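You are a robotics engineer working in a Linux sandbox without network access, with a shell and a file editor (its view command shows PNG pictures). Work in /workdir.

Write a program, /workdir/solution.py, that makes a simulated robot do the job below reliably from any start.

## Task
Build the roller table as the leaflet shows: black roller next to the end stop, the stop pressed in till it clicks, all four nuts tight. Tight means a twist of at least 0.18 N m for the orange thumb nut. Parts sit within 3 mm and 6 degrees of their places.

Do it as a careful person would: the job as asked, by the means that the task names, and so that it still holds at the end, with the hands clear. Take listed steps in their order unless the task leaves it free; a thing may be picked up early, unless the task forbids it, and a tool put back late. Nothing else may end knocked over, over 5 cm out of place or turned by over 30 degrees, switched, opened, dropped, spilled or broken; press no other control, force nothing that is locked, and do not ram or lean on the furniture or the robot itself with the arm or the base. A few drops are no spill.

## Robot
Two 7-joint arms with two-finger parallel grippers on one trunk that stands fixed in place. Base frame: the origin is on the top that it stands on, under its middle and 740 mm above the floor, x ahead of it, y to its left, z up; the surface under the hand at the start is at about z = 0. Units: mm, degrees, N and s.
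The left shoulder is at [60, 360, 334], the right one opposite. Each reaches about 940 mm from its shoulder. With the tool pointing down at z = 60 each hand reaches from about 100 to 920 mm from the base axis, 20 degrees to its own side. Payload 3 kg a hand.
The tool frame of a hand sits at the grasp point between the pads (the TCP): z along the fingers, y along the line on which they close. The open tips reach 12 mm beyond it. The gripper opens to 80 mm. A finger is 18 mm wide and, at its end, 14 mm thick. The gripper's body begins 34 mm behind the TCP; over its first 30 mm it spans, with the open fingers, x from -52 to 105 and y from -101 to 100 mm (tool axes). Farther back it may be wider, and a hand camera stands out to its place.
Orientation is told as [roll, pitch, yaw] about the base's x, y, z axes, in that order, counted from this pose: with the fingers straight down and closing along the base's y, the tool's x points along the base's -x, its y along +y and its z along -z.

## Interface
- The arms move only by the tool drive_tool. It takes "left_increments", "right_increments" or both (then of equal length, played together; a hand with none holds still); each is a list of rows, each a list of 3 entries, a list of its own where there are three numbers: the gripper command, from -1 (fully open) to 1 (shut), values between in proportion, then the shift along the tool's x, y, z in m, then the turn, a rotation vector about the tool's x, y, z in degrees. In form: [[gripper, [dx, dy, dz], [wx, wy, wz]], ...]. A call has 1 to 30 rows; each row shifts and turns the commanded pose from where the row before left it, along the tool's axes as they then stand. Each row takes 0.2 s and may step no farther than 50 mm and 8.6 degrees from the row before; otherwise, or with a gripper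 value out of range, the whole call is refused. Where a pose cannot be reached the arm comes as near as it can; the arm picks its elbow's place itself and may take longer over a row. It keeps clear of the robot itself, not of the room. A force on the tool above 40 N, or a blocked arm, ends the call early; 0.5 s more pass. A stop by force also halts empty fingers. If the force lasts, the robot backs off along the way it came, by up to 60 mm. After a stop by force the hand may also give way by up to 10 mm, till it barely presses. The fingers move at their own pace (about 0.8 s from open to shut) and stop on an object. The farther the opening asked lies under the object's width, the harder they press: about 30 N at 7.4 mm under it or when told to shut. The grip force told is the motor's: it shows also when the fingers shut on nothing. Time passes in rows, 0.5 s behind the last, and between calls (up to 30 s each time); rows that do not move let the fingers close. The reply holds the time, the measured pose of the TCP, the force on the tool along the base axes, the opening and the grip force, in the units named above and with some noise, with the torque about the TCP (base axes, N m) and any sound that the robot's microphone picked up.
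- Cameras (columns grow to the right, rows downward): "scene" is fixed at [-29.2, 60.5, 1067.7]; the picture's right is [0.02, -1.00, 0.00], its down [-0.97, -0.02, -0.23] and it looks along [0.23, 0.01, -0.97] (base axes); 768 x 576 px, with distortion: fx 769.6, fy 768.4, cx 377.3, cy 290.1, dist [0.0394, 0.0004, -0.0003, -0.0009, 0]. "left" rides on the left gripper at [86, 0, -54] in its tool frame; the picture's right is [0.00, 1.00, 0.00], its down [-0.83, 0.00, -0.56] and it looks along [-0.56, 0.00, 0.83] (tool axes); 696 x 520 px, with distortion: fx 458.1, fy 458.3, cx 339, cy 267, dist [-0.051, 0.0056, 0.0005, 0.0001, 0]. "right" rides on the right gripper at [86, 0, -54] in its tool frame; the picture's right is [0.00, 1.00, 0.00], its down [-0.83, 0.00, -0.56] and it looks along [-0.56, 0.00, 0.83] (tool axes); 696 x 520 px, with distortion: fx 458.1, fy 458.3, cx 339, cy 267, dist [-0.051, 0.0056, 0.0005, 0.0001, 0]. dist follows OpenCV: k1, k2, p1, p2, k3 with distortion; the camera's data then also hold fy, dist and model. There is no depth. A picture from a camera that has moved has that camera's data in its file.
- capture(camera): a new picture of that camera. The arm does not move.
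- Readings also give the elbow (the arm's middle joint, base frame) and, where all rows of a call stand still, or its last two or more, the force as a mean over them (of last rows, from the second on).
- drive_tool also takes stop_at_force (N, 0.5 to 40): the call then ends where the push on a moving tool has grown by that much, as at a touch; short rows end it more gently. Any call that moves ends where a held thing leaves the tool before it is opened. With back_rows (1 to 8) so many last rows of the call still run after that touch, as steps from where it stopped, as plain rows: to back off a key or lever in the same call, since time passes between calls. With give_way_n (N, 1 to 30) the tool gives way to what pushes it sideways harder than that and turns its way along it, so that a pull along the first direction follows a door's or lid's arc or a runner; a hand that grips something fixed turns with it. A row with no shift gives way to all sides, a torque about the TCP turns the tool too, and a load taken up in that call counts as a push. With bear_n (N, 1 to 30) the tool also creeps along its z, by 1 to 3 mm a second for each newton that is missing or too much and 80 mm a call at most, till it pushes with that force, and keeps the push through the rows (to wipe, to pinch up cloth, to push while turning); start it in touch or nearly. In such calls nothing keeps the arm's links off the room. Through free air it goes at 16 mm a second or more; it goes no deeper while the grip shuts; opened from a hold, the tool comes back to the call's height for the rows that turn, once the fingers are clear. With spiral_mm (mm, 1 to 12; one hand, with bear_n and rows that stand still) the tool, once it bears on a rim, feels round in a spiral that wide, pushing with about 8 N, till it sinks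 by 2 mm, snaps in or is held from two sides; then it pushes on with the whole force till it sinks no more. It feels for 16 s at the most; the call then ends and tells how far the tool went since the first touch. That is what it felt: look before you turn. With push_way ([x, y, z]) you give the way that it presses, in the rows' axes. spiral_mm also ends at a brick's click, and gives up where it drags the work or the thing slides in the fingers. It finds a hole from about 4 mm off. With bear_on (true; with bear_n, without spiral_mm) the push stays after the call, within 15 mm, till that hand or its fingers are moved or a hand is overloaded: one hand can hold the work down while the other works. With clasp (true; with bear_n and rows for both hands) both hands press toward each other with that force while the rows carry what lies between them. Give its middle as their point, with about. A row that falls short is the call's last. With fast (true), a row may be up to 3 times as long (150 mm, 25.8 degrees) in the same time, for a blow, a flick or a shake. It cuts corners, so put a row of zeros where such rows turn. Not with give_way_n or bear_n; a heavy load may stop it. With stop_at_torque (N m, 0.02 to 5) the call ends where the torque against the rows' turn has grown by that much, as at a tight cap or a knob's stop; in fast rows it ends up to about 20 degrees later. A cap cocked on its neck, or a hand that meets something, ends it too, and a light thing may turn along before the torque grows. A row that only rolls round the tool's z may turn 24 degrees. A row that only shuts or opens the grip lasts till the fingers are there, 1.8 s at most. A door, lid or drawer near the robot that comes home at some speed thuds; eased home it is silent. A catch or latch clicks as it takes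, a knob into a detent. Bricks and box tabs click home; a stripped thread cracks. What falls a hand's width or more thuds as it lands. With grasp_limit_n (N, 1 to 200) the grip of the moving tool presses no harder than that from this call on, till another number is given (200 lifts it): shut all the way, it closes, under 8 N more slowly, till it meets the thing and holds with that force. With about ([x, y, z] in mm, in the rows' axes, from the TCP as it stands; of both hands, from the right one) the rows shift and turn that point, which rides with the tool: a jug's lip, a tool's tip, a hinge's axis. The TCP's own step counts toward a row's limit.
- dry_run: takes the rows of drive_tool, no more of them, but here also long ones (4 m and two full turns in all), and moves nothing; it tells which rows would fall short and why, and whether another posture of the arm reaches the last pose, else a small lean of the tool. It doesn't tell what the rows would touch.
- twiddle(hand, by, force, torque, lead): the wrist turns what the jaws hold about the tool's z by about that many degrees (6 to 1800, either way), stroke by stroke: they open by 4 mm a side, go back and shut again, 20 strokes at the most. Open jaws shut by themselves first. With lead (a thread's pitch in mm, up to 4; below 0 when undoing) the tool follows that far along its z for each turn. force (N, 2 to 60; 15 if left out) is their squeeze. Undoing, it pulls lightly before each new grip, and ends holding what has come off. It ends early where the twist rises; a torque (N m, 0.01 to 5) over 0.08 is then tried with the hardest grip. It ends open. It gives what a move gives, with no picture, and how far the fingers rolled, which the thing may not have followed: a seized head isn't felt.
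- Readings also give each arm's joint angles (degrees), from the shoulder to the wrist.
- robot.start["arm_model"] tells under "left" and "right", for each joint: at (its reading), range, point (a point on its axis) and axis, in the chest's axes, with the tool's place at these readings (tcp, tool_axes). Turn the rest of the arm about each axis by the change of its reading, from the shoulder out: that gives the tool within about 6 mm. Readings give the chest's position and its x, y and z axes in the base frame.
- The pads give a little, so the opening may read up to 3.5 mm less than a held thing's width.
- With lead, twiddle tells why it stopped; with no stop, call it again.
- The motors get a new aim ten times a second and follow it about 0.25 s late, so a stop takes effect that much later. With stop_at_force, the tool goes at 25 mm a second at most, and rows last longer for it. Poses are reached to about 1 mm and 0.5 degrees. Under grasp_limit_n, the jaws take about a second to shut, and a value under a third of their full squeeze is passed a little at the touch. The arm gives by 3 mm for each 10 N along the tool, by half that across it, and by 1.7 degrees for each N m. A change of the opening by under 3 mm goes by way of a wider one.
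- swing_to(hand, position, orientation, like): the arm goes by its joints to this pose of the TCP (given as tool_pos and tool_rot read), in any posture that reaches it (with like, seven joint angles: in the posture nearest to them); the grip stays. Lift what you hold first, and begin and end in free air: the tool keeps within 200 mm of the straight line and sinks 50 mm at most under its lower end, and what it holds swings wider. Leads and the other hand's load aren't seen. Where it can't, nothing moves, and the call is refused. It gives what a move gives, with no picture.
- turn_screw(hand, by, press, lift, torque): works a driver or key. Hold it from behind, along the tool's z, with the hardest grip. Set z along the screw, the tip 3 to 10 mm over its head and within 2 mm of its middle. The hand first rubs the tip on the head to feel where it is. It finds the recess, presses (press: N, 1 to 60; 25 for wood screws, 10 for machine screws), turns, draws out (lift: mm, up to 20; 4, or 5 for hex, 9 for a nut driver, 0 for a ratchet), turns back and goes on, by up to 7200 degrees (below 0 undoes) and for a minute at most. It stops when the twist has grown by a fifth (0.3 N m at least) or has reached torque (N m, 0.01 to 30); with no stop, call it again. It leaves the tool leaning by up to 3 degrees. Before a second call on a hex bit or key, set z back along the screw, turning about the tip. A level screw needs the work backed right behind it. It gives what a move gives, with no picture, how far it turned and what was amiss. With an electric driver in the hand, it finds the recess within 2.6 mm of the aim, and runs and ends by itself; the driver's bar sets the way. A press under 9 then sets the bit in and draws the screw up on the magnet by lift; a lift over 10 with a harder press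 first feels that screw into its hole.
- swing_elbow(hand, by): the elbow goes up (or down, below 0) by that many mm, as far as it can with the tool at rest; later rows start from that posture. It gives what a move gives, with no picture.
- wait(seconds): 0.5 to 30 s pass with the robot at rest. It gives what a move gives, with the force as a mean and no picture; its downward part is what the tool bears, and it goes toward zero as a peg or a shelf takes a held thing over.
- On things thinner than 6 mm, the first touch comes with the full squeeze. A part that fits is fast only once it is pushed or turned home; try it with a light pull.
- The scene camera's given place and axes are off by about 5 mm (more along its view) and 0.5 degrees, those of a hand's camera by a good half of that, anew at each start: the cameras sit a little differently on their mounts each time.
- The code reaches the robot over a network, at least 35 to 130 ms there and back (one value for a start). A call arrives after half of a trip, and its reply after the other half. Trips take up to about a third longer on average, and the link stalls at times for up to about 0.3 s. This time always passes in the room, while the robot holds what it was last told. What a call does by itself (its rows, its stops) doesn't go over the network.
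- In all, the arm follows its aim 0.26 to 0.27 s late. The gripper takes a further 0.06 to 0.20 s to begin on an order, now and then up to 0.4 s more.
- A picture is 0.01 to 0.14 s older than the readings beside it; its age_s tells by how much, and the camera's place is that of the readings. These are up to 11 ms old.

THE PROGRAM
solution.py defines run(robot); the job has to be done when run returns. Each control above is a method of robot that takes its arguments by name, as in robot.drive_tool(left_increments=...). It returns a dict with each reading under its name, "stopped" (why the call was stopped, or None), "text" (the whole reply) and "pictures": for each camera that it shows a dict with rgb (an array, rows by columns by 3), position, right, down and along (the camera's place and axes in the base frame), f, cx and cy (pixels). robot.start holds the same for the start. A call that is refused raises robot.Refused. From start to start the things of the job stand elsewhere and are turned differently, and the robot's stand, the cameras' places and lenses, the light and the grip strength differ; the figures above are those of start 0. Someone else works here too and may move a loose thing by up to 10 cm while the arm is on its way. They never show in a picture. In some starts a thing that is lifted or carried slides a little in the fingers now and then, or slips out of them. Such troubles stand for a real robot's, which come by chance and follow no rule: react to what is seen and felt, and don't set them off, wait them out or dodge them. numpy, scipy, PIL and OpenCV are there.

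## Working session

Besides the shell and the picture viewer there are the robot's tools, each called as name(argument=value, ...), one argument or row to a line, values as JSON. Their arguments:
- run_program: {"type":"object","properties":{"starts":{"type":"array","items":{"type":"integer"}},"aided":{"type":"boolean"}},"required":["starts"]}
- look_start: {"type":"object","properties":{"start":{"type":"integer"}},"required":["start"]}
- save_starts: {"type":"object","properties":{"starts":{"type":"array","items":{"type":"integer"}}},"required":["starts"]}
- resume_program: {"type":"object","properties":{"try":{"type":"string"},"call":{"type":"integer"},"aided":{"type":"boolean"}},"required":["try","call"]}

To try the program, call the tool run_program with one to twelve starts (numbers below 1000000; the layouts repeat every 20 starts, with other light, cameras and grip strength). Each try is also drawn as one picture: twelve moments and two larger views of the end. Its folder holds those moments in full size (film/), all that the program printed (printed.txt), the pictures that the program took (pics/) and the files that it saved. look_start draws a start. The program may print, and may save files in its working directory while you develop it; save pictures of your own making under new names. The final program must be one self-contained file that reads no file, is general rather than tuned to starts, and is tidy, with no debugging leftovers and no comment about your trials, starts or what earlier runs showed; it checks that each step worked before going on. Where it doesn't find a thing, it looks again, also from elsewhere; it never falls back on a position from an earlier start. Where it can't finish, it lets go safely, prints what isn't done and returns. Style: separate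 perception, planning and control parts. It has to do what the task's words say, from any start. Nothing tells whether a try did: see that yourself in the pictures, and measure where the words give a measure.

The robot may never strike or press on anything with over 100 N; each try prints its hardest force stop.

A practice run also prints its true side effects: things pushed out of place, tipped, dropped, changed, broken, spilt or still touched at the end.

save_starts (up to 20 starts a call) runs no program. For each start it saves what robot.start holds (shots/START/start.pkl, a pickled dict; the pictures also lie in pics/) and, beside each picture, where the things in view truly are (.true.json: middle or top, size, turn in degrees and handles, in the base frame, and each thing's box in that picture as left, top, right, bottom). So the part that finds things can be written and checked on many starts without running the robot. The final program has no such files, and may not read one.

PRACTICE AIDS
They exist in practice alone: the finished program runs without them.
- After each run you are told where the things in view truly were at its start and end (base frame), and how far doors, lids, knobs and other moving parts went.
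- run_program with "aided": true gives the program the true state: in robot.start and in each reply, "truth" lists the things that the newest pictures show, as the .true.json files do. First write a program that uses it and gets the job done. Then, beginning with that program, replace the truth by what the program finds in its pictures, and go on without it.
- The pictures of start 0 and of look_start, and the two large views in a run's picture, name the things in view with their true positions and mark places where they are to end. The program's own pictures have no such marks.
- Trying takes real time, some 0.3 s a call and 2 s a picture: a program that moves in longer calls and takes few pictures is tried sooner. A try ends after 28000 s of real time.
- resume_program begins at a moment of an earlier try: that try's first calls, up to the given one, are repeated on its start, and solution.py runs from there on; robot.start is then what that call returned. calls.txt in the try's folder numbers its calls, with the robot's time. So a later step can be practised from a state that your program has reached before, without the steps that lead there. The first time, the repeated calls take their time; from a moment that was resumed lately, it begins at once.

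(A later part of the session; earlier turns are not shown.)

```bash
cd /workdir && cat src/p4_plan.py src/p5_control.py
```

```text
# ======================================================================================
# Planning
# ======================================================================================

DOWN = np.diag([-1.0, 1.0, -1.0])       # the tool's axes with the fingers straight down
FINGER_TIP = 12                         # beyond the tool's origin
STANDOFF = 50                           # the hand looks at a part from this far before its grip
LIFT = 12                               # straight up, out of a cradle
FIRST_TURN = 100                        # takes a nut onto its thread
TILTS = (0, 10, -10, 15, 20, 25, 30, 35, 40)


@dataclass
class Handling:
    """How one kind of part is held and put in."""
    tips: float         # height of the lowest fingertip in the part's axes
    touch: float        # the pads bear on the part up to this far over the tips
    opening: float      # of the fingers on their way to the part
    release: float      # opening that lets it go
    entry: float        # height over its seat at which the part first meets the frame
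    push: float         # force that ends its way down
    length: float = 50  # a grip this far off its middle is as bad as a tilt of 12 degrees
    headings: tuple = (0, 180)
    slides: tuple = (0,)
    leans: tuple = (0,)


ROLLING = Handling(-3.7, 7.4, 42, 27.3, 13, 5, 12, slides=(0, -10, -17, -22), leans=(16, 12, 8, 4, 0))
HANDLING = {
    STOP: Handling(5, 20, 36, 26, 14, 20),
    BLACK: ROLLING,
    SILVER: ROLLING,
    RAIL: Handling(-3.5, 9.5, 40, 28, 21, 5, slides=(4, 40, -40, 76)),
    NUT: Handling(-7.5, 12.5, 42, 33, 9, 3, headings=tuple(range(0, 360, 15))),
}


def skin_of(low, high, step):
    """Points spread over the faces of a block."""
    axes = [np.linspace(a, b, int(np.ceil((b - a) / step)) + 1) for a, b in zip(low, high)]
    points = np.array(list(itertools.product(*axes)))
    return points[((points == low) | (points == high)).any(1)]


PALM = np.vstack([skin_of((-22, -101, -50), (22, 101, -34), 9), skin_of((-22, -101, -108), (22, 101, -50), 22),
                  skin_of((-53, -20, -82), (-22, 20, -45), 12), skin_of((22, -15, -98), (112, 15, -49), 14),
                  [turn(Z, angle) @ (47, 0, z) for angle in range(0, 360, 30) for z in range(-260, -107, 25)]])
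FINGER = np.array([(x * np.interp(z, (-20, -4), (10.5, 9)), y * np.interp(z, (-22, -6), (26, 14.3)), z)
                   for x, y in ((-1, 0), (1, 0), (-1, 1), (0, 1), (1, 1)) for z in (*range(12, -19, -3), -26, -34)])
PAD = np.array(list(itertools.product(np.linspace(-9, 9, 13), [0], np.linspace(-8, FINGER_TIP, 15))))


def finger_points(gap):
    finger = FINGER + gap / 2 * Y
    return np.vstack([finger, finger * (1, -1, 1)])


def part_points(thing):
    return apply(thing.place, np.vstack([thing.shape.edges[::2, 0], thing.shape.skin[:, 0]]))


def grip_pose(handling, tilt, slide):
    """The tool's pose in the part's axes, with the pads' bearing patch at slide along the part."""
    rotation = turn(Y, tilt) @ DOWN
    pad = PAD @ rotation.T
    bearing = pad[pad[:, 2] <= pad[:, 2].min() + handling.touch]
    shift = (-slide - bearing[:, 0].mean(), 0, handling.tips - pad[:, 2].min())
    return pose(shift, rotation)


def backed(tool, distance):
    return tool @ pose(-distance * Z)


def aimed(target, distance, pitch, yaw):
    """The tool's pose from which its camera looks at a point."""
    rotation = turn(Z, yaw) @ turn(Y, pitch) @ DOWN
    return pose(target - rotation @ apply(CAMERA_MOUNT, distance * Z), rotation)


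def between(a, b, step, angle=8.0):
    """Evenly spaced poses on the straight way from a to b, without a."""
    change = change_between(a, b)
    count = int(max(1, np.ceil(norm(change[:3]) / step), np.ceil(norm(change[3:]) / angle)))
    return [nudged(a, change * (i + 1) / count) for i in range(count)]


class Linkage:
    """The kinematics of one arm."""

    def __init__(self, start, side):
        model = start["arm_model"][side]
        chest = pose(start["chest position"], np.transpose(start["chest axes"]))
        self.readings, self.limits = np.array(model["at"]), np.array(model["range"])
        self.points, self.axes = apply(chest, model["point"]), unit(np.array(model["axis"]) @ chest[:3, :3].T)
        self.tool = chest @ pose(model["tcp"], np.transpose(model["tool_axes"]))
        self.shoulder = self.points[0]

    def chain(self, joints):
        """The tool's pose, and a point and the axis of each joint."""
        moved, points, axes = np.eye(4), [], []
        for point, axis, angle in zip(self.points, self.axes, joints - self.readings):
            points.append(apply(moved, point))
            axes.append(moved[:3, :3] @ axis)
            rotation = turn(axis, angle)
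            moved = moved @ pose(point - rotation @ point, rotation)
        return moved @ self.tool, np.array(points), np.array(axes)

    def solve(self, tool, near=None):
        """Joint angles for a pose, elbow up or else like the angles near; None if there are none."""
        if near is None:
            away = tool[:3, 3] - self.shoulder
            near = np.array([np.degrees(np.arctan2(away[1], away[0])) * self.axes[0, 2], 0, 0, 135, 0, 45, 0])
            now, _, axes = self.chain(near)
            roll = yaw_of(inv(now) @ tool) * np.sign(axes[6] @ now[:3, 2])
            near[6] = (roll - self.limits[6].mean() + 180) % 360 - 180 + self.limits[6].mean()
        joints = np.array(near, float)
        for _ in range(20):
            now, points, axes = self.chain(joints)
            error = np.r_[(tool - now)[:3, 3] / 300, cv2.Rodrigues(tool[:3, :3] @ now[:3, :3].T)[0].ravel()]
            if norm(error) < 1e-3:
                return joints
            slopes = np.vstack([np.cross(axes, now[:3, 3] - points).T / 300, axes.T]) * (np.arange(7) != 2)
            step = slopes.T @ np.linalg.solve(slopes @ slopes.T + 1e-4 * np.eye(6), error)
            joints += np.degrees(step) * min(1, 0.5 / np.abs(step).max())
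        return None

    def slack(self, joints):
        """How far the joints are from their ends; the elbow alone may come close to its end."""
        if joints is None:
            return -np.inf
        return (np.minimum(joints - self.limits[:, 0], self.limits[:, 1] - joints) - (8, 8, 8, 0, 8, 8, 8)).min()

    def over(self, tool, height):
        """The pose raised to a height, and drawn outward if the arm cannot fold so far."""
        outward = unit((tool[:3, 3] - self.shoulder) * (1, 1, 0))
        for distance in range(0, 121, 15):
            above = pose(distance * outward) @ raised(tool, max(0, height - tool[2, 3]))
            joints = self.solve(above)
            if self.slack(joints) > (2 if height > tool[2, 3] else 0):
                return above, joints
        return None, None

    def arc(self, start, end):
        """The tool's poses while all joints turn evenly from one set of angles to another."""
        ends = self.chain(start)[0], self.chain(end)[0]
        count = int(1 + max(norm((ends[1] - ends[0])[:3, 3]) / 35, np.abs(end - start).max() / 7.5))
        return [self.chain(joints)[0] for joints in np.linspace(start, end, count + 1)[1:]]


@dataclass
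class Transfer:
    """One way of taking a part to where it is to go."""
    cost: float
    side: str
    part: Thing
    heading: float      # the part is taken as if it were turned by this much
    grip: np.ndarray    # the tool's pose in the part's axes
    seat: np.ndarray    # the part's pose in the axes of what it is put on


class Planner:
    """Chooses grips and ways that the arms can reach and that keep clear of the scene."""

    def __init__(self, scene, linkages):
        self.scene, self.linkages = scene, linkages

    def room(self, tool, points, without=None):
        """How far these points of the hand stay from everything, the boards' cradles included."""
        points = apply(tool, points)
        return min(points[:, 2].min() - CRADLE_TOP, clearance(points, self.scene.things(without)))

    def fingers_fit(self, tool, gap, without):
        """Only rollers in their slots, which give way a little, may be all but touched."""
        fingers, built = apply(tool, finger_points(gap)), self.scene.built
        return all(clearance(fingers, [thing]) > (0.3 if thing.shape in ROLLERS and thing in built else 2)
                   for thing in self.scene.things(without) if thing is self.scene.frame
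                   or thing.shape is LEAFLET or norm(thing.middle - tool[:3, 3]) < 200)

    def strain(self, side, tool, gap, without=None):
        """The cost of having the tool at a pose; infinite if the arm or the hand does not fit."""
        slack = self.linkages[side].slack(self.linkages[side].solve(tool))
        if slack < 1.5 or not self.fingers_fit(tool, gap, without):
            return np.inf
        room = self.room(tool, PALM, without)
        return np.inf if room < 3.5 else max(0, 7 - slack) / 2 + max(0, 12 - room) / 2

    def cost_of(self, side, stages, gap, part):
        """The worst strain among some poses."""
        worst = 0.0
        for tool in stages:
            worst = max(worst, self.strain(side, tool, gap, part))
            if worst == np.inf:
                break
        return worst

    def transfers(self, part, base, seat, building):
        """The ways to take a part to a seat on a base, the best first."""
        handling, found = HANDLING[part.shape], []
        threading = building and part.shape is NUT
        turns = range(0, FIRST_TURN + 1, 20) if threading else [0]
        sides = [side for side, linkage in self.linkages.items() if part.middle[1] * np.sign(linkage.shoulder[1]) > -120]
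        for side, tilt, slide in itertools.product(sides, [0] if threading else TILTS, handling.slides):
            grip, least = grip_pose(handling, tilt, slide), abs(tilt) / 12 + abs(slide) / handling.length
            if sum(transfer.cost < least for transfer in found) > 8:
                continue
            takes, puts = [], []
            for heading in handling.headings:
                tool = part.place @ spin(Z, heading) @ grip
                stages = raised(tool, LIFT), tool, backed(tool, STANDOFF)
                takes.append((self.cost_of(side, stages, handling.opening, part), heading, yaw_of(tool)))
            takes = sorted(take for take in takes if take[0] < np.inf)
            for heading, lean in itertools.product(handling.headings * bool(takes), handling.leans if building else [0]):
                place = seat @ spin(X, -lean) @ spin(Z, heading)
                stages = [raised(base @ place @ grip, handling.entry + 9)] + [base @ place @ spin(Z, -t) @ grip for t in turns]
                cost = self.cost_of(side, stages, part.shape.width - 1, part) + (handling.leans[0] - lean) / 10
                puts += [(cost, place, yaw_of(stages[0]))] * bool(cost < np.inf)
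            for put_cost, place, put_yaw in puts:
                cost, heading = min((least + put_cost + cost + abs((put_yaw - yaw + 180) % 360 - 180) / 120, heading)
                                    for cost, heading, yaw in takes)
                found.append(Transfer(cost, side, part, heading, grip, place))
        return sorted(found, key=lambda transfer: transfer.cost)

    def relay_spots(self, part, seat):
        """The free places from which a part could go to its seat, the best first."""
        rated = []
        for spot in self.scene.free_spots(part)[:4]:
            onward = self.transfers(Thing(part.shape, spot), self.scene.frame.place, seat, True)
            rated += [(transfer.cost + norm(spot[:3, 3] - part.middle) / 200, spot) for transfer in onward[:1]]
        return [spot for _, spot in sorted(rated, key=lambda entry: entry[0])]

    def turning_room(self, side, tool, axis):
        """How far the tool can go round an upright axis, anticlockwise and clockwise."""
        linkage, ends = self.linkages[side], []
        for way in (1, -1):
            angle, near = 0, linkage.solve(tool)
            while near is not None:
                turned = pose(axis) @ spin(Z, way * (angle + 6)) @ pose(-axis) @ tool
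                near = linkage.solve(turned, near)
                if linkage.slack(near) < 2 or self.room(turned, PALM) < 8:
                    break
                angle += 6
            ends.append(angle)
        return ends

    def turning_grips(self, axis):
        """Upright grips on a seated nut as (span of a stroke, side, the tool's pose at its start)."""
        found = []
        for side, heading in itertools.product(self.linkages, range(0, 360, 60)):
            tool = at(*axis, heading) @ grip_pose(HANDLING[NUT], 0, 0)
            if self.linkages[side].slack(self.linkages[side].solve(tool)) > 2 and self.room(tool, PALM) > 8:
                back, forth = self.turning_room(side, tool, axis)
                found.append((back + forth, side, tool @ spin(Z, -back)))
        return found

    def route(self, side, start, goal, points, without=None):
        """Poses that lead the hand from start to goal over everything; None if there is no way."""
        linkage = self.linkages[side]
        ends = [(tool[:3, 3], self.room(tool, points, without)) for tool in (start, goal)]

        def passable(tool):
            needed = min(16, *(room + 0.15 * norm(tool[:3, 3] - end) for end, room in ends))
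            return self.room(tool, points, without) > needed - 1.5

        lowest = min(start[2, 3], goal[2, 3])
        for height in lowest + np.array([0, 25, 50, 75, 100, 130, 170, 220, 280]):
            (first, first_joints), (last, last_joints) = linkage.over(start, height), linkage.over(goal, height)
            if first is None or last is None:
                continue
            straights = between(start, first, 25), between(last, goal, 25)
            poses = straights[0] + linkage.arc(first_joints, last_joints)[:-1] + [last] + straights[1]
            if all(map(passable, poses)) and all(linkage.slack(linkage.solve(p)) > 0 for p in sum(straights, [])):
                return poses
        return None

    def frame_views(self, side):
        """Poses that show the frame from different sides, to calibrate a camera by."""
        wanted = ((-90, 200, 34, 0), (-30, 180, 15, -45), (40, 180, 15, 45), (110, 200, 34, 0))
        poses = []
        for along, distance, pitch, yaw in wanted:
            target = apply(self.scene.frame.place, (along, 0, WALL_TOP))
            options = (aimed(target, distance + more, pitch + steeper, yaw)
                       for more, steeper in itertools.product((0, 40, 80), (0, 10, 20)))
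            poses += itertools.islice((tool for tool in options if self.strain(side, tool, 80) == 0
                                       and self.room(tool, np.vstack([PALM, finger_points(80)])) > 25), 1)
        return poses


# ======================================================================================
# Control
# ======================================================================================

class Mishap(Exception):
    """A step went wrong in a way that a fresh look may mend."""


class Link:
    """The robot and its latest readings."""

    def __init__(self, robot):
        self.robot, self.readings = robot, robot.start

    def call(self, name, **arguments):
        try:
            self.readings = getattr(self.robot, name)(**arguments)
        except self.robot.Refused as refusal:
            raise Mishap(f"the robot refused a move: {refusal}") from refusal
        return self.readings


class Arm:
    """One arm with its gripper and camera."""

    def __init__(self, link, side):
        self.link, self.side = link, side
        self.linkage, self.camera = Linkage(link.readings, side), Camera()
        self.opening = 80.0     # asked of the fingers
        self.load = None        # the held part, in the tool's axes
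        self.aim = self.tool    # the commanded pose, which the joints reach only in small jumps

    def reading(self, name):
        return np.array(self.link.readings[f"{self.side}_{name}"], float)

    @property
    def tool(self):
        rotation = Rotation.from_euler("xyz", self.reading("tool_rot"), degrees=True).as_matrix()
        return pose(self.reading("tool_pos"), rotation @ DOWN)

    @property
    def gap(self):
        return float(self.reading("finger_gap"))

    @property
    def carried(self):
        """The held part in the base's axes."""
        return Thing(self.load.shape, self.tool @ self.load.place)

    @property
    def twist(self):
        """The torque with which the tool turns what it holds about its z."""
        return -self.reading("ft_torque") @ self.tool[:3, 2]

    def outline(self, opening=0.0):
        """Points on the hand and its load, in the tool's axes."""
        load = [part_points(self.load)] if self.load else []
        return np.vstack([PALM, finger_points(max(self.gap, opening)), *load])

    def grips(self, shape):
        return shape.width - 3.5 < self.gap < shape.width + 1.2

    def look(self):
        picture = self.link.robot.capture(camera=self.side)["pictures"][self.side]
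        return View(picture, self.camera, self.tool, self.gap)

    def row(self, change=(0, 0, 0, 0, 0, 0)):
        return [1 - self.opening / 40, [float(v) / 1000 for v in change[:3]], [float(v) for v in change[3:]]]

    def rows_through(self, poses, step=45.0, angle=8.4):
        stops = [self.aim]
        for goal in poses:
            stops += between(stops[-1], goal, step, angle)
        return [self.row(change_between(a, b)) for a, b in zip(stops, stops[1:])]

    def rolls(self, angle, step):
        count = int(np.ceil(abs(angle) / step))
        return [self.row((0, 0, 0, 0, 0, angle / count)) for _ in range(count)]

    def drive(self, rows, **options):
        """Plays rows; tells whether they ran to their end."""
        for first in range(0, len(rows), 30):
            batch = rows[first:first + 30]
            stopped = self.link.call("drive_tool", **{f"{self.side}_increments": batch}, **options)["stopped"]
            for _, shift, rotation in batch:
                self.aim = nudged(self.aim, np.r_[1000 * np.array(shift), rotation])
            error = change_between(self.aim, self.tool)
            self.aim = self.tool if stopped or "bear_n" in options or norm(error) > 2 else nudged(self.aim, 0.35 * error)
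            if stopped:
                return False
        return True

    def follow(self, poses, step=45.0, **options):
        """Goes through poses in free air."""
        arrived = self.drive(self.rows_through(poses, step) + [self.row()], **options)
        if self.load and not self.grips(self.load.shape):
            raise Mishap(f"the {self.load.shape.name} slipped out of the fingers")
        if not arrived or norm(change_between(self.tool, poses[-1])) > 6:
            raise Mishap(f"the {self.side} hand was stopped on its way")

    def can_follow(self, poses):
        """Asks the robot whether the arm gets through these poses clear of itself."""
        stops = [self.aim, *poses]
        rows = [self.row(change_between(a, b)) for a, b in zip(stops, stops[1:])]
        try:
            return f"{self.side} hand would fall short" not in self.link.robot.dry_run(**{f"{self.side}_increments": rows})
        except self.link.robot.Refused:
            return False

    def lower(self, start, depth, step, force):
        """Goes straight down from a pose close by till it is pushed back; tells whether that happened."""
        return not self.drive(self.rows_through([start, raised(start, -depth)], step), stop_at_force=force)

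    def set_fingers(self, opening):
        self.opening = opening
        self.drive([self.row()])

    def let_go(self, opening):
        self.load = None
        self.set_fingers(opening)

    def rest(self):
        self.link.call("wait", seconds=0.5)

    def take_posture(self, joints):
        """Turns the joints to other angles for the same pose of the tool."""
        self.link.call("swing_to", hand=self.side, position=self.reading("tool_pos").tolist(),
                       orientation=self.reading("tool_rot").tolist(), like=joints.tolist())
        self.aim = self.tool
```

```bash
cd /workdir && cat src/p6_job.py dev_tail.py dv.py; cat lg.sh sm2.py; cat /tmp/c5.py
```

```text
# ======================================================================================
# The job
# ======================================================================================

HIGH = 340                                  # the hands are over everything at this height
PARKS = {"left": (380, 540), "right": (380, -540)}
LOOKOUTS = {"left": [(350, 450), (350, 130), (350, 290), (450, 540), (280, 200), (470, 200)],
            "right": [(350, -170), (350, 130), (350, -20), (400, -420), (280, -100), (470, -100)]}
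TIGHT = 0.24                                # N m, a third more than the task asks
FREE_TURN, FULL_TURN = 1850, 3600           # a nut is still loose after the first, surely home after the second
TRIES = 6


def lookout(x, y):
    return pose((x, y, HIGH), turn(Y, CAMERA_TILT) @ DOWN)


class Builder:
    """Carries out the leaflet's steps."""

    def __init__(self, robot):
        self.link = Link(robot)
        self.arms = {side: Arm(self.link, side) for side in PARKS}
        self.scene = Scene([arm.linkage.shoulder for arm in self.arms.values()])
        self.planner = Planner(self.scene, {side: arm.linkage for side, arm in self.arms.items()})
        self.origin = None      # where the held part was taken from

    # ---- moving about

    def travel(self, arm, goal, opening=None):
        if not arm.load:
            self.ease_posture(arm)
        route = self.planner.route(arm.side, arm.tool, goal, arm.outline(opening or 0))
        if route is None:
            raise Mishap(f"the {arm.side} hand has no clear way")
        if opening:
            arm.opening = opening
        arm.follow(route)

    def ease_posture(self, arm):
        """Brings the elbow back up if the arm has wound itself out of the planned posture."""
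        joints, wanted = arm.reading("joint angles"), arm.linkage.solve(arm.tool)
        if abs(joints[2]) > 35 and arm.linkage.slack(wanted) > 2:
            if min(self.planner.room(tool, arm.outline()) for tool in arm.linkage.arc(joints, wanted)) > 15:
                arm.take_posture(wanted)

    def park(self, arm):
        if norm(arm.tool[:2, 3] - PARKS[arm.side]) > 20:
            self.travel(arm, lookout(*PARKS[arm.side]))

    def take_turn(self, side):
        """Parks the other arm and returns this one."""
        for arm in self.arms.values():
            if arm.side != side:
                self.park(arm)
        return self.arms[side]

    # ---- looking

    def look_down(self, side, x, y):
        arm = self.take_turn(side)
        self.travel(arm, lookout(x, y), 80)
        return arm.look()

    def survey(self):
        """Finds the frame, the leaflet and the parts, and calibrates both cameras."""
        for arm in self.arms.values():
            arm.follow([raised(arm.tool, HIGH - arm.tool[2, 3])])
        views = [view for side in self.arms for view in self.get_bearings(side)]
        self.scene.leaflet = find_leaflet(views, [self.scene.frame]) or self.scene.leaflet
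        for view in sorted(views, key=lambda view: -norm(view.tool[:2, 3] - self.scene.frame.middle[:2])):
            if len(self.scene.loose) < len(STEPS):
                self.scene.add_parts(view)

    def get_bearings(self, side):
        """Looks from above till the frame shows, then calibrates this arm's camera on it."""
        arm, scene = self.arms[side], self.scene
        views = [self.look_down(side, *LOOKOUTS[side][0])]
        for x, y in LOOKOUTS[side][1:]:
            views.append(self.look_down(side, x, y))
            frame = find_frame(views[-1])
            if frame is None:
                continue
            scene.frame = Thing(FRAME, frame)
            scene.leaflet = scene.leaflet or find_leaflet(views, [scene.frame])
            if scene.leaflet is None:
                continue
            close_views = [views[-1]]
            for tool in self.planner.frame_views(side):
                self.travel(arm, tool)
                close_views.append(arm.look())
            frame = calibrate(arm.camera, close_views, frame)
            if frame is not None:
                scene.frame.place = frame
                return views
        raise Mishap(f"the {side} camera did not find the frame and the leaflet")

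    def search(self, near, satisfied):
        """Takes stock from above, first over a given point and then from everywhere else."""
        for side in sorted(LOOKOUTS, key=lambda side: norm(self.arms[side].tool[:2, 3] - near[:2])):
            for place in sorted(LOOKOUTS[side], key=lambda place: norm(place - near[:2] - (80, 0))):
                self.scene.take_stock(self.look_down(side, *place))
                if satisfied():
                    return

    # ---- planning a step

    def first_workable(self, transfers, base):
        """The first of these transfers that has clear ways and that the robot agrees to."""
        for transfer in transfers[:12]:
            part, side = transfer.part, transfer.side
            grasp, home = part.place @ spin(Z, transfer.heading) @ transfer.grip, base @ transfer.seat @ transfer.grip
            arm, handling = self.take_turn(side), HANDLING[part.shape]
            self.ease_posture(arm)
            load = np.vstack([PALM, finger_points(part.shape.width), apply(inv(grasp), part_points(part))])
            there = self.planner.route(side, arm.tool, backed(grasp, STANDOFF), arm.outline(handling.opening))
            back = self.planner.route(side, raised(grasp, LIFT), raised(home, handling.entry + 9), load, part)
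            if there and back and arm.can_follow([*thinned(there), grasp, *thinned(back), home]):
                return transfer
        return None

    def choose(self, shape, seat):
        """A transfer of a loose part to its seat; first sets one down anew if none can go at once."""
        for _ in range(2):
            parts = sorted(self.scene.parts(shape), key=lambda part: -part.middle[:2].sum())
            frame = self.scene.frame.place
            for part in parts:
                transfer = self.first_workable(self.planner.transfers(part, frame, seat, True), frame)
                if transfer:
                    return transfer
            if not any(self.relay(part, seat) for part in parts):
                break
        raise Mishap(f"no {shape.name} can be reached")

    def relay(self, part, seat):
        """Sets a part down where it can be taken up better; tells whether there was such a place."""
        for spot in self.planner.relay_spots(part, seat):
            transfer = self.first_workable(self.planner.transfers(part, np.eye(4), spot, False), np.eye(4))
            if transfer:
                self.put_down(self.fetch(transfer), transfer.seat)
                return True
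        return False

    # ---- handling a part

    def fetch(self, transfer):
        """Takes up the part; returns the arm that holds it."""
        arm, part, handling = self.arms[transfer.side], transfer.part, HANDLING[transfer.part.shape]
        part.place = part.place @ spin(Z, transfer.heading)
        self.travel(arm, backed(part.place @ transfer.grip, STANDOFF), handling.opening)
        if not self.scene.refit(part, arm.look()):
            raise Mishap(f"the {part.shape.name} is no longer where it was")
        grasp = part.place @ transfer.grip
        arm.follow([backed(grasp, 25), grasp], step=5, stop_at_force=6)
        arm.set_fingers(0)
        if not arm.grips(part.shape):
            arm.set_fingers(handling.opening)
            raise Mishap(f"the fingers did not close well on the {part.shape.name}")
        held = inv(arm.tool) @ part.place
        arm.load, self.origin = Thing(part.shape, squared(held, inv(transfer.grip))), part.place
        self.scene.take_away(part)
        arm.follow([raised(arm.aim, LIFT)], step=6)
        return arm

    def put_down(self, arm, place):
        """Lays the held part down gently, outside the frame."""
        shape = arm.load.shape
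        self.travel(arm, raised(place, 2 * LIFT) @ inv(arm.load.place))
        arm.load.place = find_in_hand(arm.look(), arm.load)
        goal = raised(place, 6) @ inv(arm.load.place)
        arm.follow([goal])
        arm.lower(goal, 6 + BOARD_TOP + 3, 1.5, 3)
        self.scene.loose.append(Thing(shape, at(*arm.carried.middle[:2], place[2, 3], yaw_of(place))))
        arm.let_go(HANDLING[shape].opening)
        self.back_off(arm)

    def back_off(self, arm):
        arm.follow([backed(arm.aim, 10), backed(arm.aim, 40)], step=15)

    def line_up(self, arm, place):
        """Brings the held part just over its place in the frame, by pictures that show both."""
        entry = HANDLING[arm.load.shape].entry
        for _ in range(4):
            self.travel(arm, raised(self.scene.frame.place @ place, entry + 9) @ inv(arm.load.place))
            view = arm.look()
            arm.load.place = find_in_hand(view, arm.load)
            if not self.scene.track_frame(view, arm.carried):
                raise Mishap("the frame is no longer where it was")
            goal = raised(self.scene.frame.place @ place, entry + 3) @ inv(arm.load.place)
            if norm((goal - arm.tool)[:2, 3]) < 4:
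                arm.follow([raised(goal, 2)])
                arm.follow([goal])
                return goal
        raise Mishap(f"the {arm.load.shape.name} cannot be lined up")

    def height_over(self, arm, place):
        return arm.carried.middle[2] - place[2, 3]

    def insert(self, arm, place):
        """Lowers the held part till it is home; a nut only as far as its thread begins."""
        shape, handling = arm.load.shape, HANDLING[arm.load.shape]
        for _ in range(TRIES):
            goal = self.line_up(arm, place)
            touched = arm.lower(goal, handling.entry + handling.push / 2 + 6, 1 if shape is NUT else 2, handling.push)
            if shape is NUT:
                home = self.start_thread(arm, place)
            elif shape is STOP:
                home = "heard" in self.link.readings["text"] and abs(self.height_over(arm, place)) < 3.5
            else:
                home = touched and abs(self.height_over(arm, place)) < 2
            if home:
                return
            arm.follow([raised(arm.aim, handling.entry + 9 - self.height_over(arm, place))], step=5)
        raise Mishap(f"the {shape.name} does not go in")

    def start_thread(self, arm, place):
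        """Turns the nut onto its stud under a light push; tells whether it had slid over the stud's tip."""
        if self.height_over(arm, place) > THREAD + 1.6:
            arm.drive([arm.row()] * 5, bear_n=5)
        if not THREAD - 2.6 < self.height_over(arm, place) < THREAD + 1.6:
            return False
        axis = pose(arm.carried.middle)
        poses = [axis @ spin(Z, -angle) @ inv(axis) @ arm.aim for angle in np.linspace(0, FIRST_TURN, 16)[1:]]
        arm.drive(arm.rows_through(poses), bear_n=4, push_way=(-arm.tool[2, :3]).tolist())
        return True

    def build_in(self, seat):
        transfer = self.choose(seat.shape, seat.place)
        arm = self.fetch(transfer)
        self.insert(arm, transfer.seat)
        seat.fast = seat.shape is not NUT
        arm.let_go(HANDLING[seat.shape].release)
        self.back_off(arm)
        view = arm.look()
        self.scene.track_frame(view, Thing(seat.shape, self.scene.frame.place @ seat.place))
        if not self.scene.check_seat(seat, view):
            raise Mishap(f"the {seat.shape.name} does not show in its place")

    # ---- tightening a nut

    def straddle(self, seat):
        """Brings open fingers round a started nut; returns the arm and the span of its strokes."""
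        nearest = min(self.arms, key=lambda side: norm(self.arms[side].tool[:3, 3] - seat.part.middle))
        grips = self.planner.turning_grips(apply(self.scene.frame.place, seat.place[:3, 3]))
        for span, side, first in sorted(grips, key=lambda grip: -min(grip[0], 240) * (1 + (grip[1] == nearest))):
            arm = self.take_turn(side)
            over = raised(first, 40)
            if span >= 30 and self.planner.route(side, arm.tool, over, arm.outline(HANDLING[NUT].opening)):
                break
        else:
            raise Mishap("no hand has room to turn the nut")
        self.travel(arm, over, HANDLING[NUT].release)
        view = arm.look()
        if not (self.scene.track_frame(view) and self.scene.check_seat(seat, view)):
            raise Mishap("the nut is no longer on its stud")
        first[:2, 3] = seat.part.middle[:2]
        arm.follow([raised(first, 25), raised(first, THREAD)], step=5, stop_at_force=6)
        return arm, first, span

    def tighten(self, seat):
        """Runs a started nut down its stud, stroke by stroke, and pulls it tight."""
        arm, first, span = self.straddle(seat)
        turned = FIRST_TURN
        while not seat.fast:
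            if turned > FULL_TURN:
                raise Mishap("the nut does not get tight")
            arm.set_fingers(0)
            if not arm.grips(NUT):
                raise Mishap("the fingers did not close well on the nut")
            quick = np.clip(FREE_TURN - turned, 0, span)
            slow = min(span - quick, 6 * (29 - np.ceil(quick / 24)))
            ran = arm.drive(arm.rolls(quick, 24) + arm.rolls(slow, 6), stop_at_torque=0.1)
            if not ran:
                seat.fast = self.pull_tight(arm, span - (yaw_of(first) - yaw_of(arm.aim) + 10) % 360 + 10)
            ahead = (yaw_of(first) - yaw_of(arm.aim) + 10) % 360 - 10
            turned += ahead
            arm.opening = HANDLING[NUT].release
            if not seat.fast:
                arm.drive([arm.row()] + arm.rolls(-ahead, 24))
                arm.follow([raised(first, max(0, THREAD - turned / 360))])
        arm.set_fingers(HANDLING[NUT].release)
        self.back_off(arm)

    def pull_tight(self, arm, room):
        """Turns on in small steps till the twist is reached; tells whether it was."""
        for _ in range(int(min(room, 75) / 3)):
            if arm.twist > TIGHT - 0.03:
                twists = []
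                for _ in range(4):
                    arm.rest()
                    twists.append(arm.twist)
                if np.mean(twists) > TIGHT:
                    return True
            arm.drive(arm.rolls(3, 1.5))
        return False

    # ---- the whole job

    def free_hands(self):
        """Puts back what a hand still holds, and draws the fingers out of the work."""
        for arm in self.arms.values():
            if arm.load and arm.grips(arm.load.shape):
                self.put_down(arm, self.origin)
            elif arm.tool[2, 3] < 110:
                arm.let_go(max(arm.gap + 4, arm.opening))
                self.back_off(arm)
            arm.load = None

    def recover(self):
        """Frees the hands and looks at everything afresh."""
        scene = self.scene
        self.free_hands()
        lowest = min(self.arms.values(), key=lambda arm: arm.tool[2, 3])
        self.search(lowest.tool[:3, 3], lambda: len(scene.loose) + len(scene.built) >= len(STEPS))

    def build(self):
        self.survey()
        troubled = len(self.scene.loose) < len(STEPS)
        while seat := self.scene.next_seat():
            try:
                if troubled:
                    troubled = False
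                    self.recover()
                elif seat.part and seat.shape is NUT:
                    self.tighten(seat)
                else:
                    self.build_in(seat)
            except Mishap as mishap:
                print(f"{seat.shape.name}: {mishap}")
                troubled, seat.mishaps = True, seat.mishaps + 1
                if seat.mishaps >= TRIES:
                    raise

    def finish(self):
        try:
            self.free_hands()
            for arm in self.arms.values():
                self.park(arm)
        except Mishap as mishap:
            print(f"Could not draw back: {mishap}")


def thinned(poses, count=12):
    return [poses[i] for i in np.unique(np.linspace(0, len(poses) - 1, count).astype(int))]


def squared(held, planned):
    """The pose of a part between the pads: as it lay, but centred and squared by them."""
    change = change_between(planned, held)
    return nudged(planned, change * (1, 0, 1, 0, 1, 0))


def run(robot):
    builder = Builder(robot)
    try:
        builder.build()
    except Mishap as mishap:
        print(f"Giving up: {mishap}")
    builder.finish()
    undone = [seat.shape.name for seat in builder.scene.seats if not (seat.part and seat.fast)]
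    print("Not done: " + ", ".join(undone) if undone else "The roller table is built.")


# ---- development log (not part of the final program)
import pickle as _pk, time as _tm
np.set_printoptions(precision=2, suppress=True, linewidth=200)
_N = [0]; _META = []; _B = []; _print = print
def print(*a):
    with open("log.txt", "a") as f: _print(*a, file=f)
    import sys
    if sys._getframe(1).f_code.co_name in ("build", "run", "finish", "report"): _print(*a)
def _r(a, n=1): return np.round(np.asarray(a, float), n).tolist()
class _Spy:
    def __init__(s, robot): s._r = robot; s.start = robot.start; s.Refused = robot.Refused
    def __getattr__(s, name):
        f = getattr(s._r, name)
        def g(**kw):
            _N[0] += 1
            try: l = f(**kw)
            except s.Refused as e: print(f'#{_N[0]} {name} REFUSED', e); raise
            if name == 'capture': s.truth = l.get('truth'); return l
            if name == 'dry_run': print(f'#{_N[0]} dry', l['text'][:200]); return l
            h = kw.get('hand') or ('left' if 'left_increments' in kw else 'right' if 'right_increments' in kw else s.h); s.h = h
            extra = [x for x in l['text'].split('\n') if not x.startswith(('left_', 'right_', 'chest', 'clock', 'head pan', 'left joints', 'right joints', 'stops so far', 'stopped in'))]
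            opt = {k: v for k, v in kw.items() if not k.endswith('increments') and k not in ('hand', 'position', 'orientation', 'like', 'push_way', 'seconds')}
            print(f"#{_N[0]} {l['clock']} {name[:5]} {h[0]}{len(kw.get(h + '_increments', []))}", opt or '', l[h + '_tool_pos'], l[h + '_tool_rot'], 'F', l[h + '_ft_force'], 'T', l[h + '_ft_torque'][2],
                  'gap', l[h + '_finger_gap'], 'q', _r(np.array(l[h + '_joint angles'])[[2, 3, 6]], 0), (l['stopped'] or '').replace('stopped in ', '').replace(' hand', '').replace('the force on the tool changed by as much as was asked', 'touch').split(';')[0][:90], extra or '')
            return l
        return g
_look = Arm.look
def _look2(self):
    v = _look(self); sc = _B[0].scene
    _META.append(dict(n=_N[0], side=self.side, tool=v.tool, gap=self.gap, mount=self.camera.mount, grey=self.camera.grey, truth=getattr(self.link.robot, 'truth', None),
                      load=self.load and (self.load.shape.name, self.load.place), things=[(t.shape.name, t.place) for t in sc.things()], built=len(sc.built)))
    _pk.dump(_META, open('meta.pkl', 'wb')); print(f'#{_N[0]} look'); return v
Arm.look = _look2
_fit = fit
def fit(shape, guess, views, spread, others=()):
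    import sys
    r = _fit(shape, guess, views, spread, others); who = sys._getframe(1).f_code.co_name
    if who in ('find_in_hand', 'track_frame', 'refit', 'check_seat'): print('   fit', who, shape.name, _r(change_between(guess, r.place), 2), round(r.support, 2), r.count)
    return r
def _wrap(cls, name, after=None):
    f = getattr(cls, name)
    def g(self, *a, **k):
        if after is None: print('==', name, *[x.shape.name for x in a if isinstance(x, Seat)])
        r = f(self, *a, **k)
        if after: after(self, r, *a)
        return r
    setattr(cls, name, g)
for _n in ('build_in', 'recover', 'relay', 'tighten', 'insert', 'put_down'): _wrap(Builder, _n)
def _scene(b, *a): print('   scene', *[t.shape.name[:3] + ':%d,%d,%d/%d' % (*np.rint(t.middle), round(yaw_of(t.place))) for t in b.scene.things()[3:] if t not in b.scene.built], [_r(change_between(CAMERA_MOUNT, a.camera.mount), 2) for a in b.arms.values()])
_wrap(Builder, 'survey', _scene); _wrap(Builder, 'search', _scene)
_wrap(Builder, 'first_workable', lambda b, t, ts, *a: print('   plan', t and (ts.index(t), t.side, round(float(t.cost), 1), _r(t.part.middle, 0), _r(t.grip[:3, 3]), _r(Rotation.from_matrix(t.grip[:3, :3] @ DOWN).as_euler('xyz', degrees=True), 0), _r(t.seat[:3, 3], 0), round(np.degrees(np.arccos(min(1, t.seat[2, 2]))))), len(ts)))
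_wrap(Builder, 'height_over', lambda b, r, *a: print('   height', round(r, 2)))
_wrap(Builder, 'straddle', lambda b, r, *a: print('   straddle', r[0].side, r[2]))
_init = Builder.__init__
def _init2(self, robot): _init(self, _Spy(robot)); _B.append(self)
Builder.__init__ = _init2
"""dev helpers: load the parts as one module, and make views from saved shots"""
import glob,pickle,sys
import numpy as np
np.set_printoptions(precision=2,suppress=True,linewidth=200)
src=''.join(open(f).read() for f in sorted(glob.glob('/workdir/src/p*.py')))
open('/tmp/sol_dev.py','w').write(src); sys.path.insert(0,'/tmp')
from sol_dev import *
from sm import montage
def views(path,cams=None):
    S=pickle.load(open(path,'rb')); cams=cams or {'left':Camera(),'right':Camera()}; V=[]
    for s in S:
        v=View(s['pic'],cams[s['hand']],pose(*s['pose']),s['gap']); v.rgb=s['pic']['rgb']; v.tag=s['tag']; v.hand=s['hand']; v.truth=s.get('truth'); V.append(v)
    return V,cams
def draw(v,things,others=(),scale=1.5,crop=False):
    im=cv2.resize(np.clip(v.image,0,255).astype(np.uint8),None,fx=scale,fy=scale,interpolation=cv2.INTER_CUBIC); A=[]
    for t in things:
        P,_=t.shape.outline(apply(inv(t.place),v.place[:3,3])); P=apply(t.place,P); P=P[v.shows(P,[o for o in others if o is not t])]
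        for p in (v.project(P)+0.5)*scale-0.5:
            x,y=np.round(p).astype(int); im[y:y+1+(scale<3),x:x+1+(scale<3)]=(0,255,255); A.append((x,y))
    if crop and A:
        a=np.maximum(np.min(A,0)-25,0);b=np.max(A,0)+25; im=im[a[1]:b[1],a[0]:b[0]]
    return im
import json,os
from PIL import Image
SH={s.name:s for s in (FRAME,STOP,RAIL,NUT,BLACK,SILVER,LEAFLET)}; SH['post']=FOOT
def metas(run):
    M=pickle.load(open(f'/workdir/runs/{run}/meta.pkl','rb')); F=sorted((f for f in glob.glob(f'/workdir/runs/{run}/pics/*.png') if '/000_' not in f),key=lambda f:int(os.path.basename(f).split('_')[0]))
    for m,f in zip(M,F): m['file']=f[:-4]
    return M
def rview(run,m):
    if isinstance(m,int): m=[x for x in metas(run) if x['n']>=m][0]
    f=m['file']
    pic=json.load(open(f+'.json')); pic['rgb']=np.array(Image.open(f+'.png').convert('RGB'))
    c=Camera(); c.mount=m['mount']; c.grey=m['grey']; v=View(pic,c,m['tool'],m['gap']); v.m=m; v.rgb=pic['rgb']
    v.things=[Thing(SH[n],p) for n,p in m['things'] if n!='post']; v.frame=next((t for t in v.things if t.shape is FRAME),None)
    v.load=m['load'] and Thing(SH[m['load'][0]],m['load'][1]); v.carried=v.load and Thing(v.load.shape,v.tool@v.load.place)
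    return v
def save(ims,path,cols=2):
    h=max(i.shape[0] for i in ims); w=max(i.shape[1] for i in ims); rows=-(-len(ims)//cols); o=np.zeros((rows*h,cols*w,3),np.uint8)
    for k,i in enumerate(ims): o[k//cols*h:k//cols*h+i.shape[0],k%cols*w:k%cols*w+i.shape[1]]=i
    Image.fromarray(o).save(path)
#!/bin/bash
# lg.sh run from_call to_call
awk -v a=$2 -v b=$3 '/^#[0-9]+/{n=substr($1,2)+0} n>=a && n<=b' runs/$1/log.txt | sed -e "s/, /,/g; s/{'stop_at_force': \([0-9]*\)}/f\1/; s/ drive / /; s/\.0\([],]\)/\1/g; s/changed by//; s/find_in_hand/hand/; s/track_frame frame/frame/; s/ roller//; s/ (left)//; s/ (right)//" | cut -c1-${4:-200}
import sys,re
for d in sys.argv[1:]:
    print('#####',d); line=''; n=0; first=False
    for l in open(f'runs/{d}/log.txt'):
        l=l.rstrip()
        m=re.match(r'#(\d+)',l)
        if m: n=m.group(1)
        if l.startswith('== build_in') or l.startswith('== tighten') or l.startswith('== recover'):
            print(line); line=f'{n} '+l[3:].replace('build_in ','').replace(' roller','')[:8]; last=None
        elif l.startswith('   plan') and 'None' not in l:
            t=eval(l[8:l.rindex(')')+1]); line+=f' {t[1][0].upper()} t{t[5][1]:.0f} x{t[4][0]:.0f} l{t[7]}'
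        elif l.startswith('== insert'): first=True
        elif l.startswith('   fit find_in_hand') and first:
            v=eval(l[l.index('['):l.index(']')+1]); line+=f' hand({v[0]:.1f},{v[1]:.1f},{v[2]:.1f},{v[4]:.0f}|{l.split()[-2]})'; first=False
        elif l.startswith('   height'):
            if l!=last: line+=f' h{float(l.split()[1]):.1f}'
            last=l
        elif l.startswith('   fit track_frame') and 'recover' not in line:
            v=eval(l[l.index('['):l.index(']')+1]); s=float(l.split()[-2]); c=int(l.split()[-1])
            if max(map(abs,v))>1 or s<.6 or c<60: line+=f' fr({v[0]:.1f},{v[1]:.1f},{v[5]:.1f}|{s},{c})'
        elif l.startswith('   straddle'): line+=l[2:]
        elif re.match('[a-zA-Z]',l): line+=f' !{n} '+l.split(': ')[-1].replace('the ','')
    print(line)
from dv import *
def firsts(run):
    M=metas(run); return [(a,m) for a,m in zip(M,M[1:]) if m['load'] and not a['load']]
for run in sys.argv[1:]:
    for a,m in firsts(run):
        v=rview(run,m); sh=v.load.shape
        if sh not in ROLLERS: continue
        g=v.carried.place@pose((-.6,0,.8)); R=[]
        for d in itertools.product((-2,0,2),(0,),(0,-2,-4),(0,),(-4,0,4),(0,)):
            r=fit(sh,nudged(g,np.array(d,float)),[v],(1.2,.5,1.2,0,2.2,0)); r=fit(sh,r.place,[v],(.6,.3,.6,0,1.5,.2)); sc=EdgeScan(sh,r.place,v,(),np.zeros(6),3); R.append((sc.matches(1.3)[1].mean(),change_between(g,r.place)))
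        R.sort(key=lambda x:-x[0]); o=[r for r in R if norm((r[1]-R[0][1])*(1,1,1,0,.4,0))>1.2][:1]
        print(run[-1],m['n'],sh.name[:3],round(R[0][0],2),R[0][1][[0,1,2,4]],'| next',*[(round(a,2),b[[0,2,4]]) for a,b in o])
```

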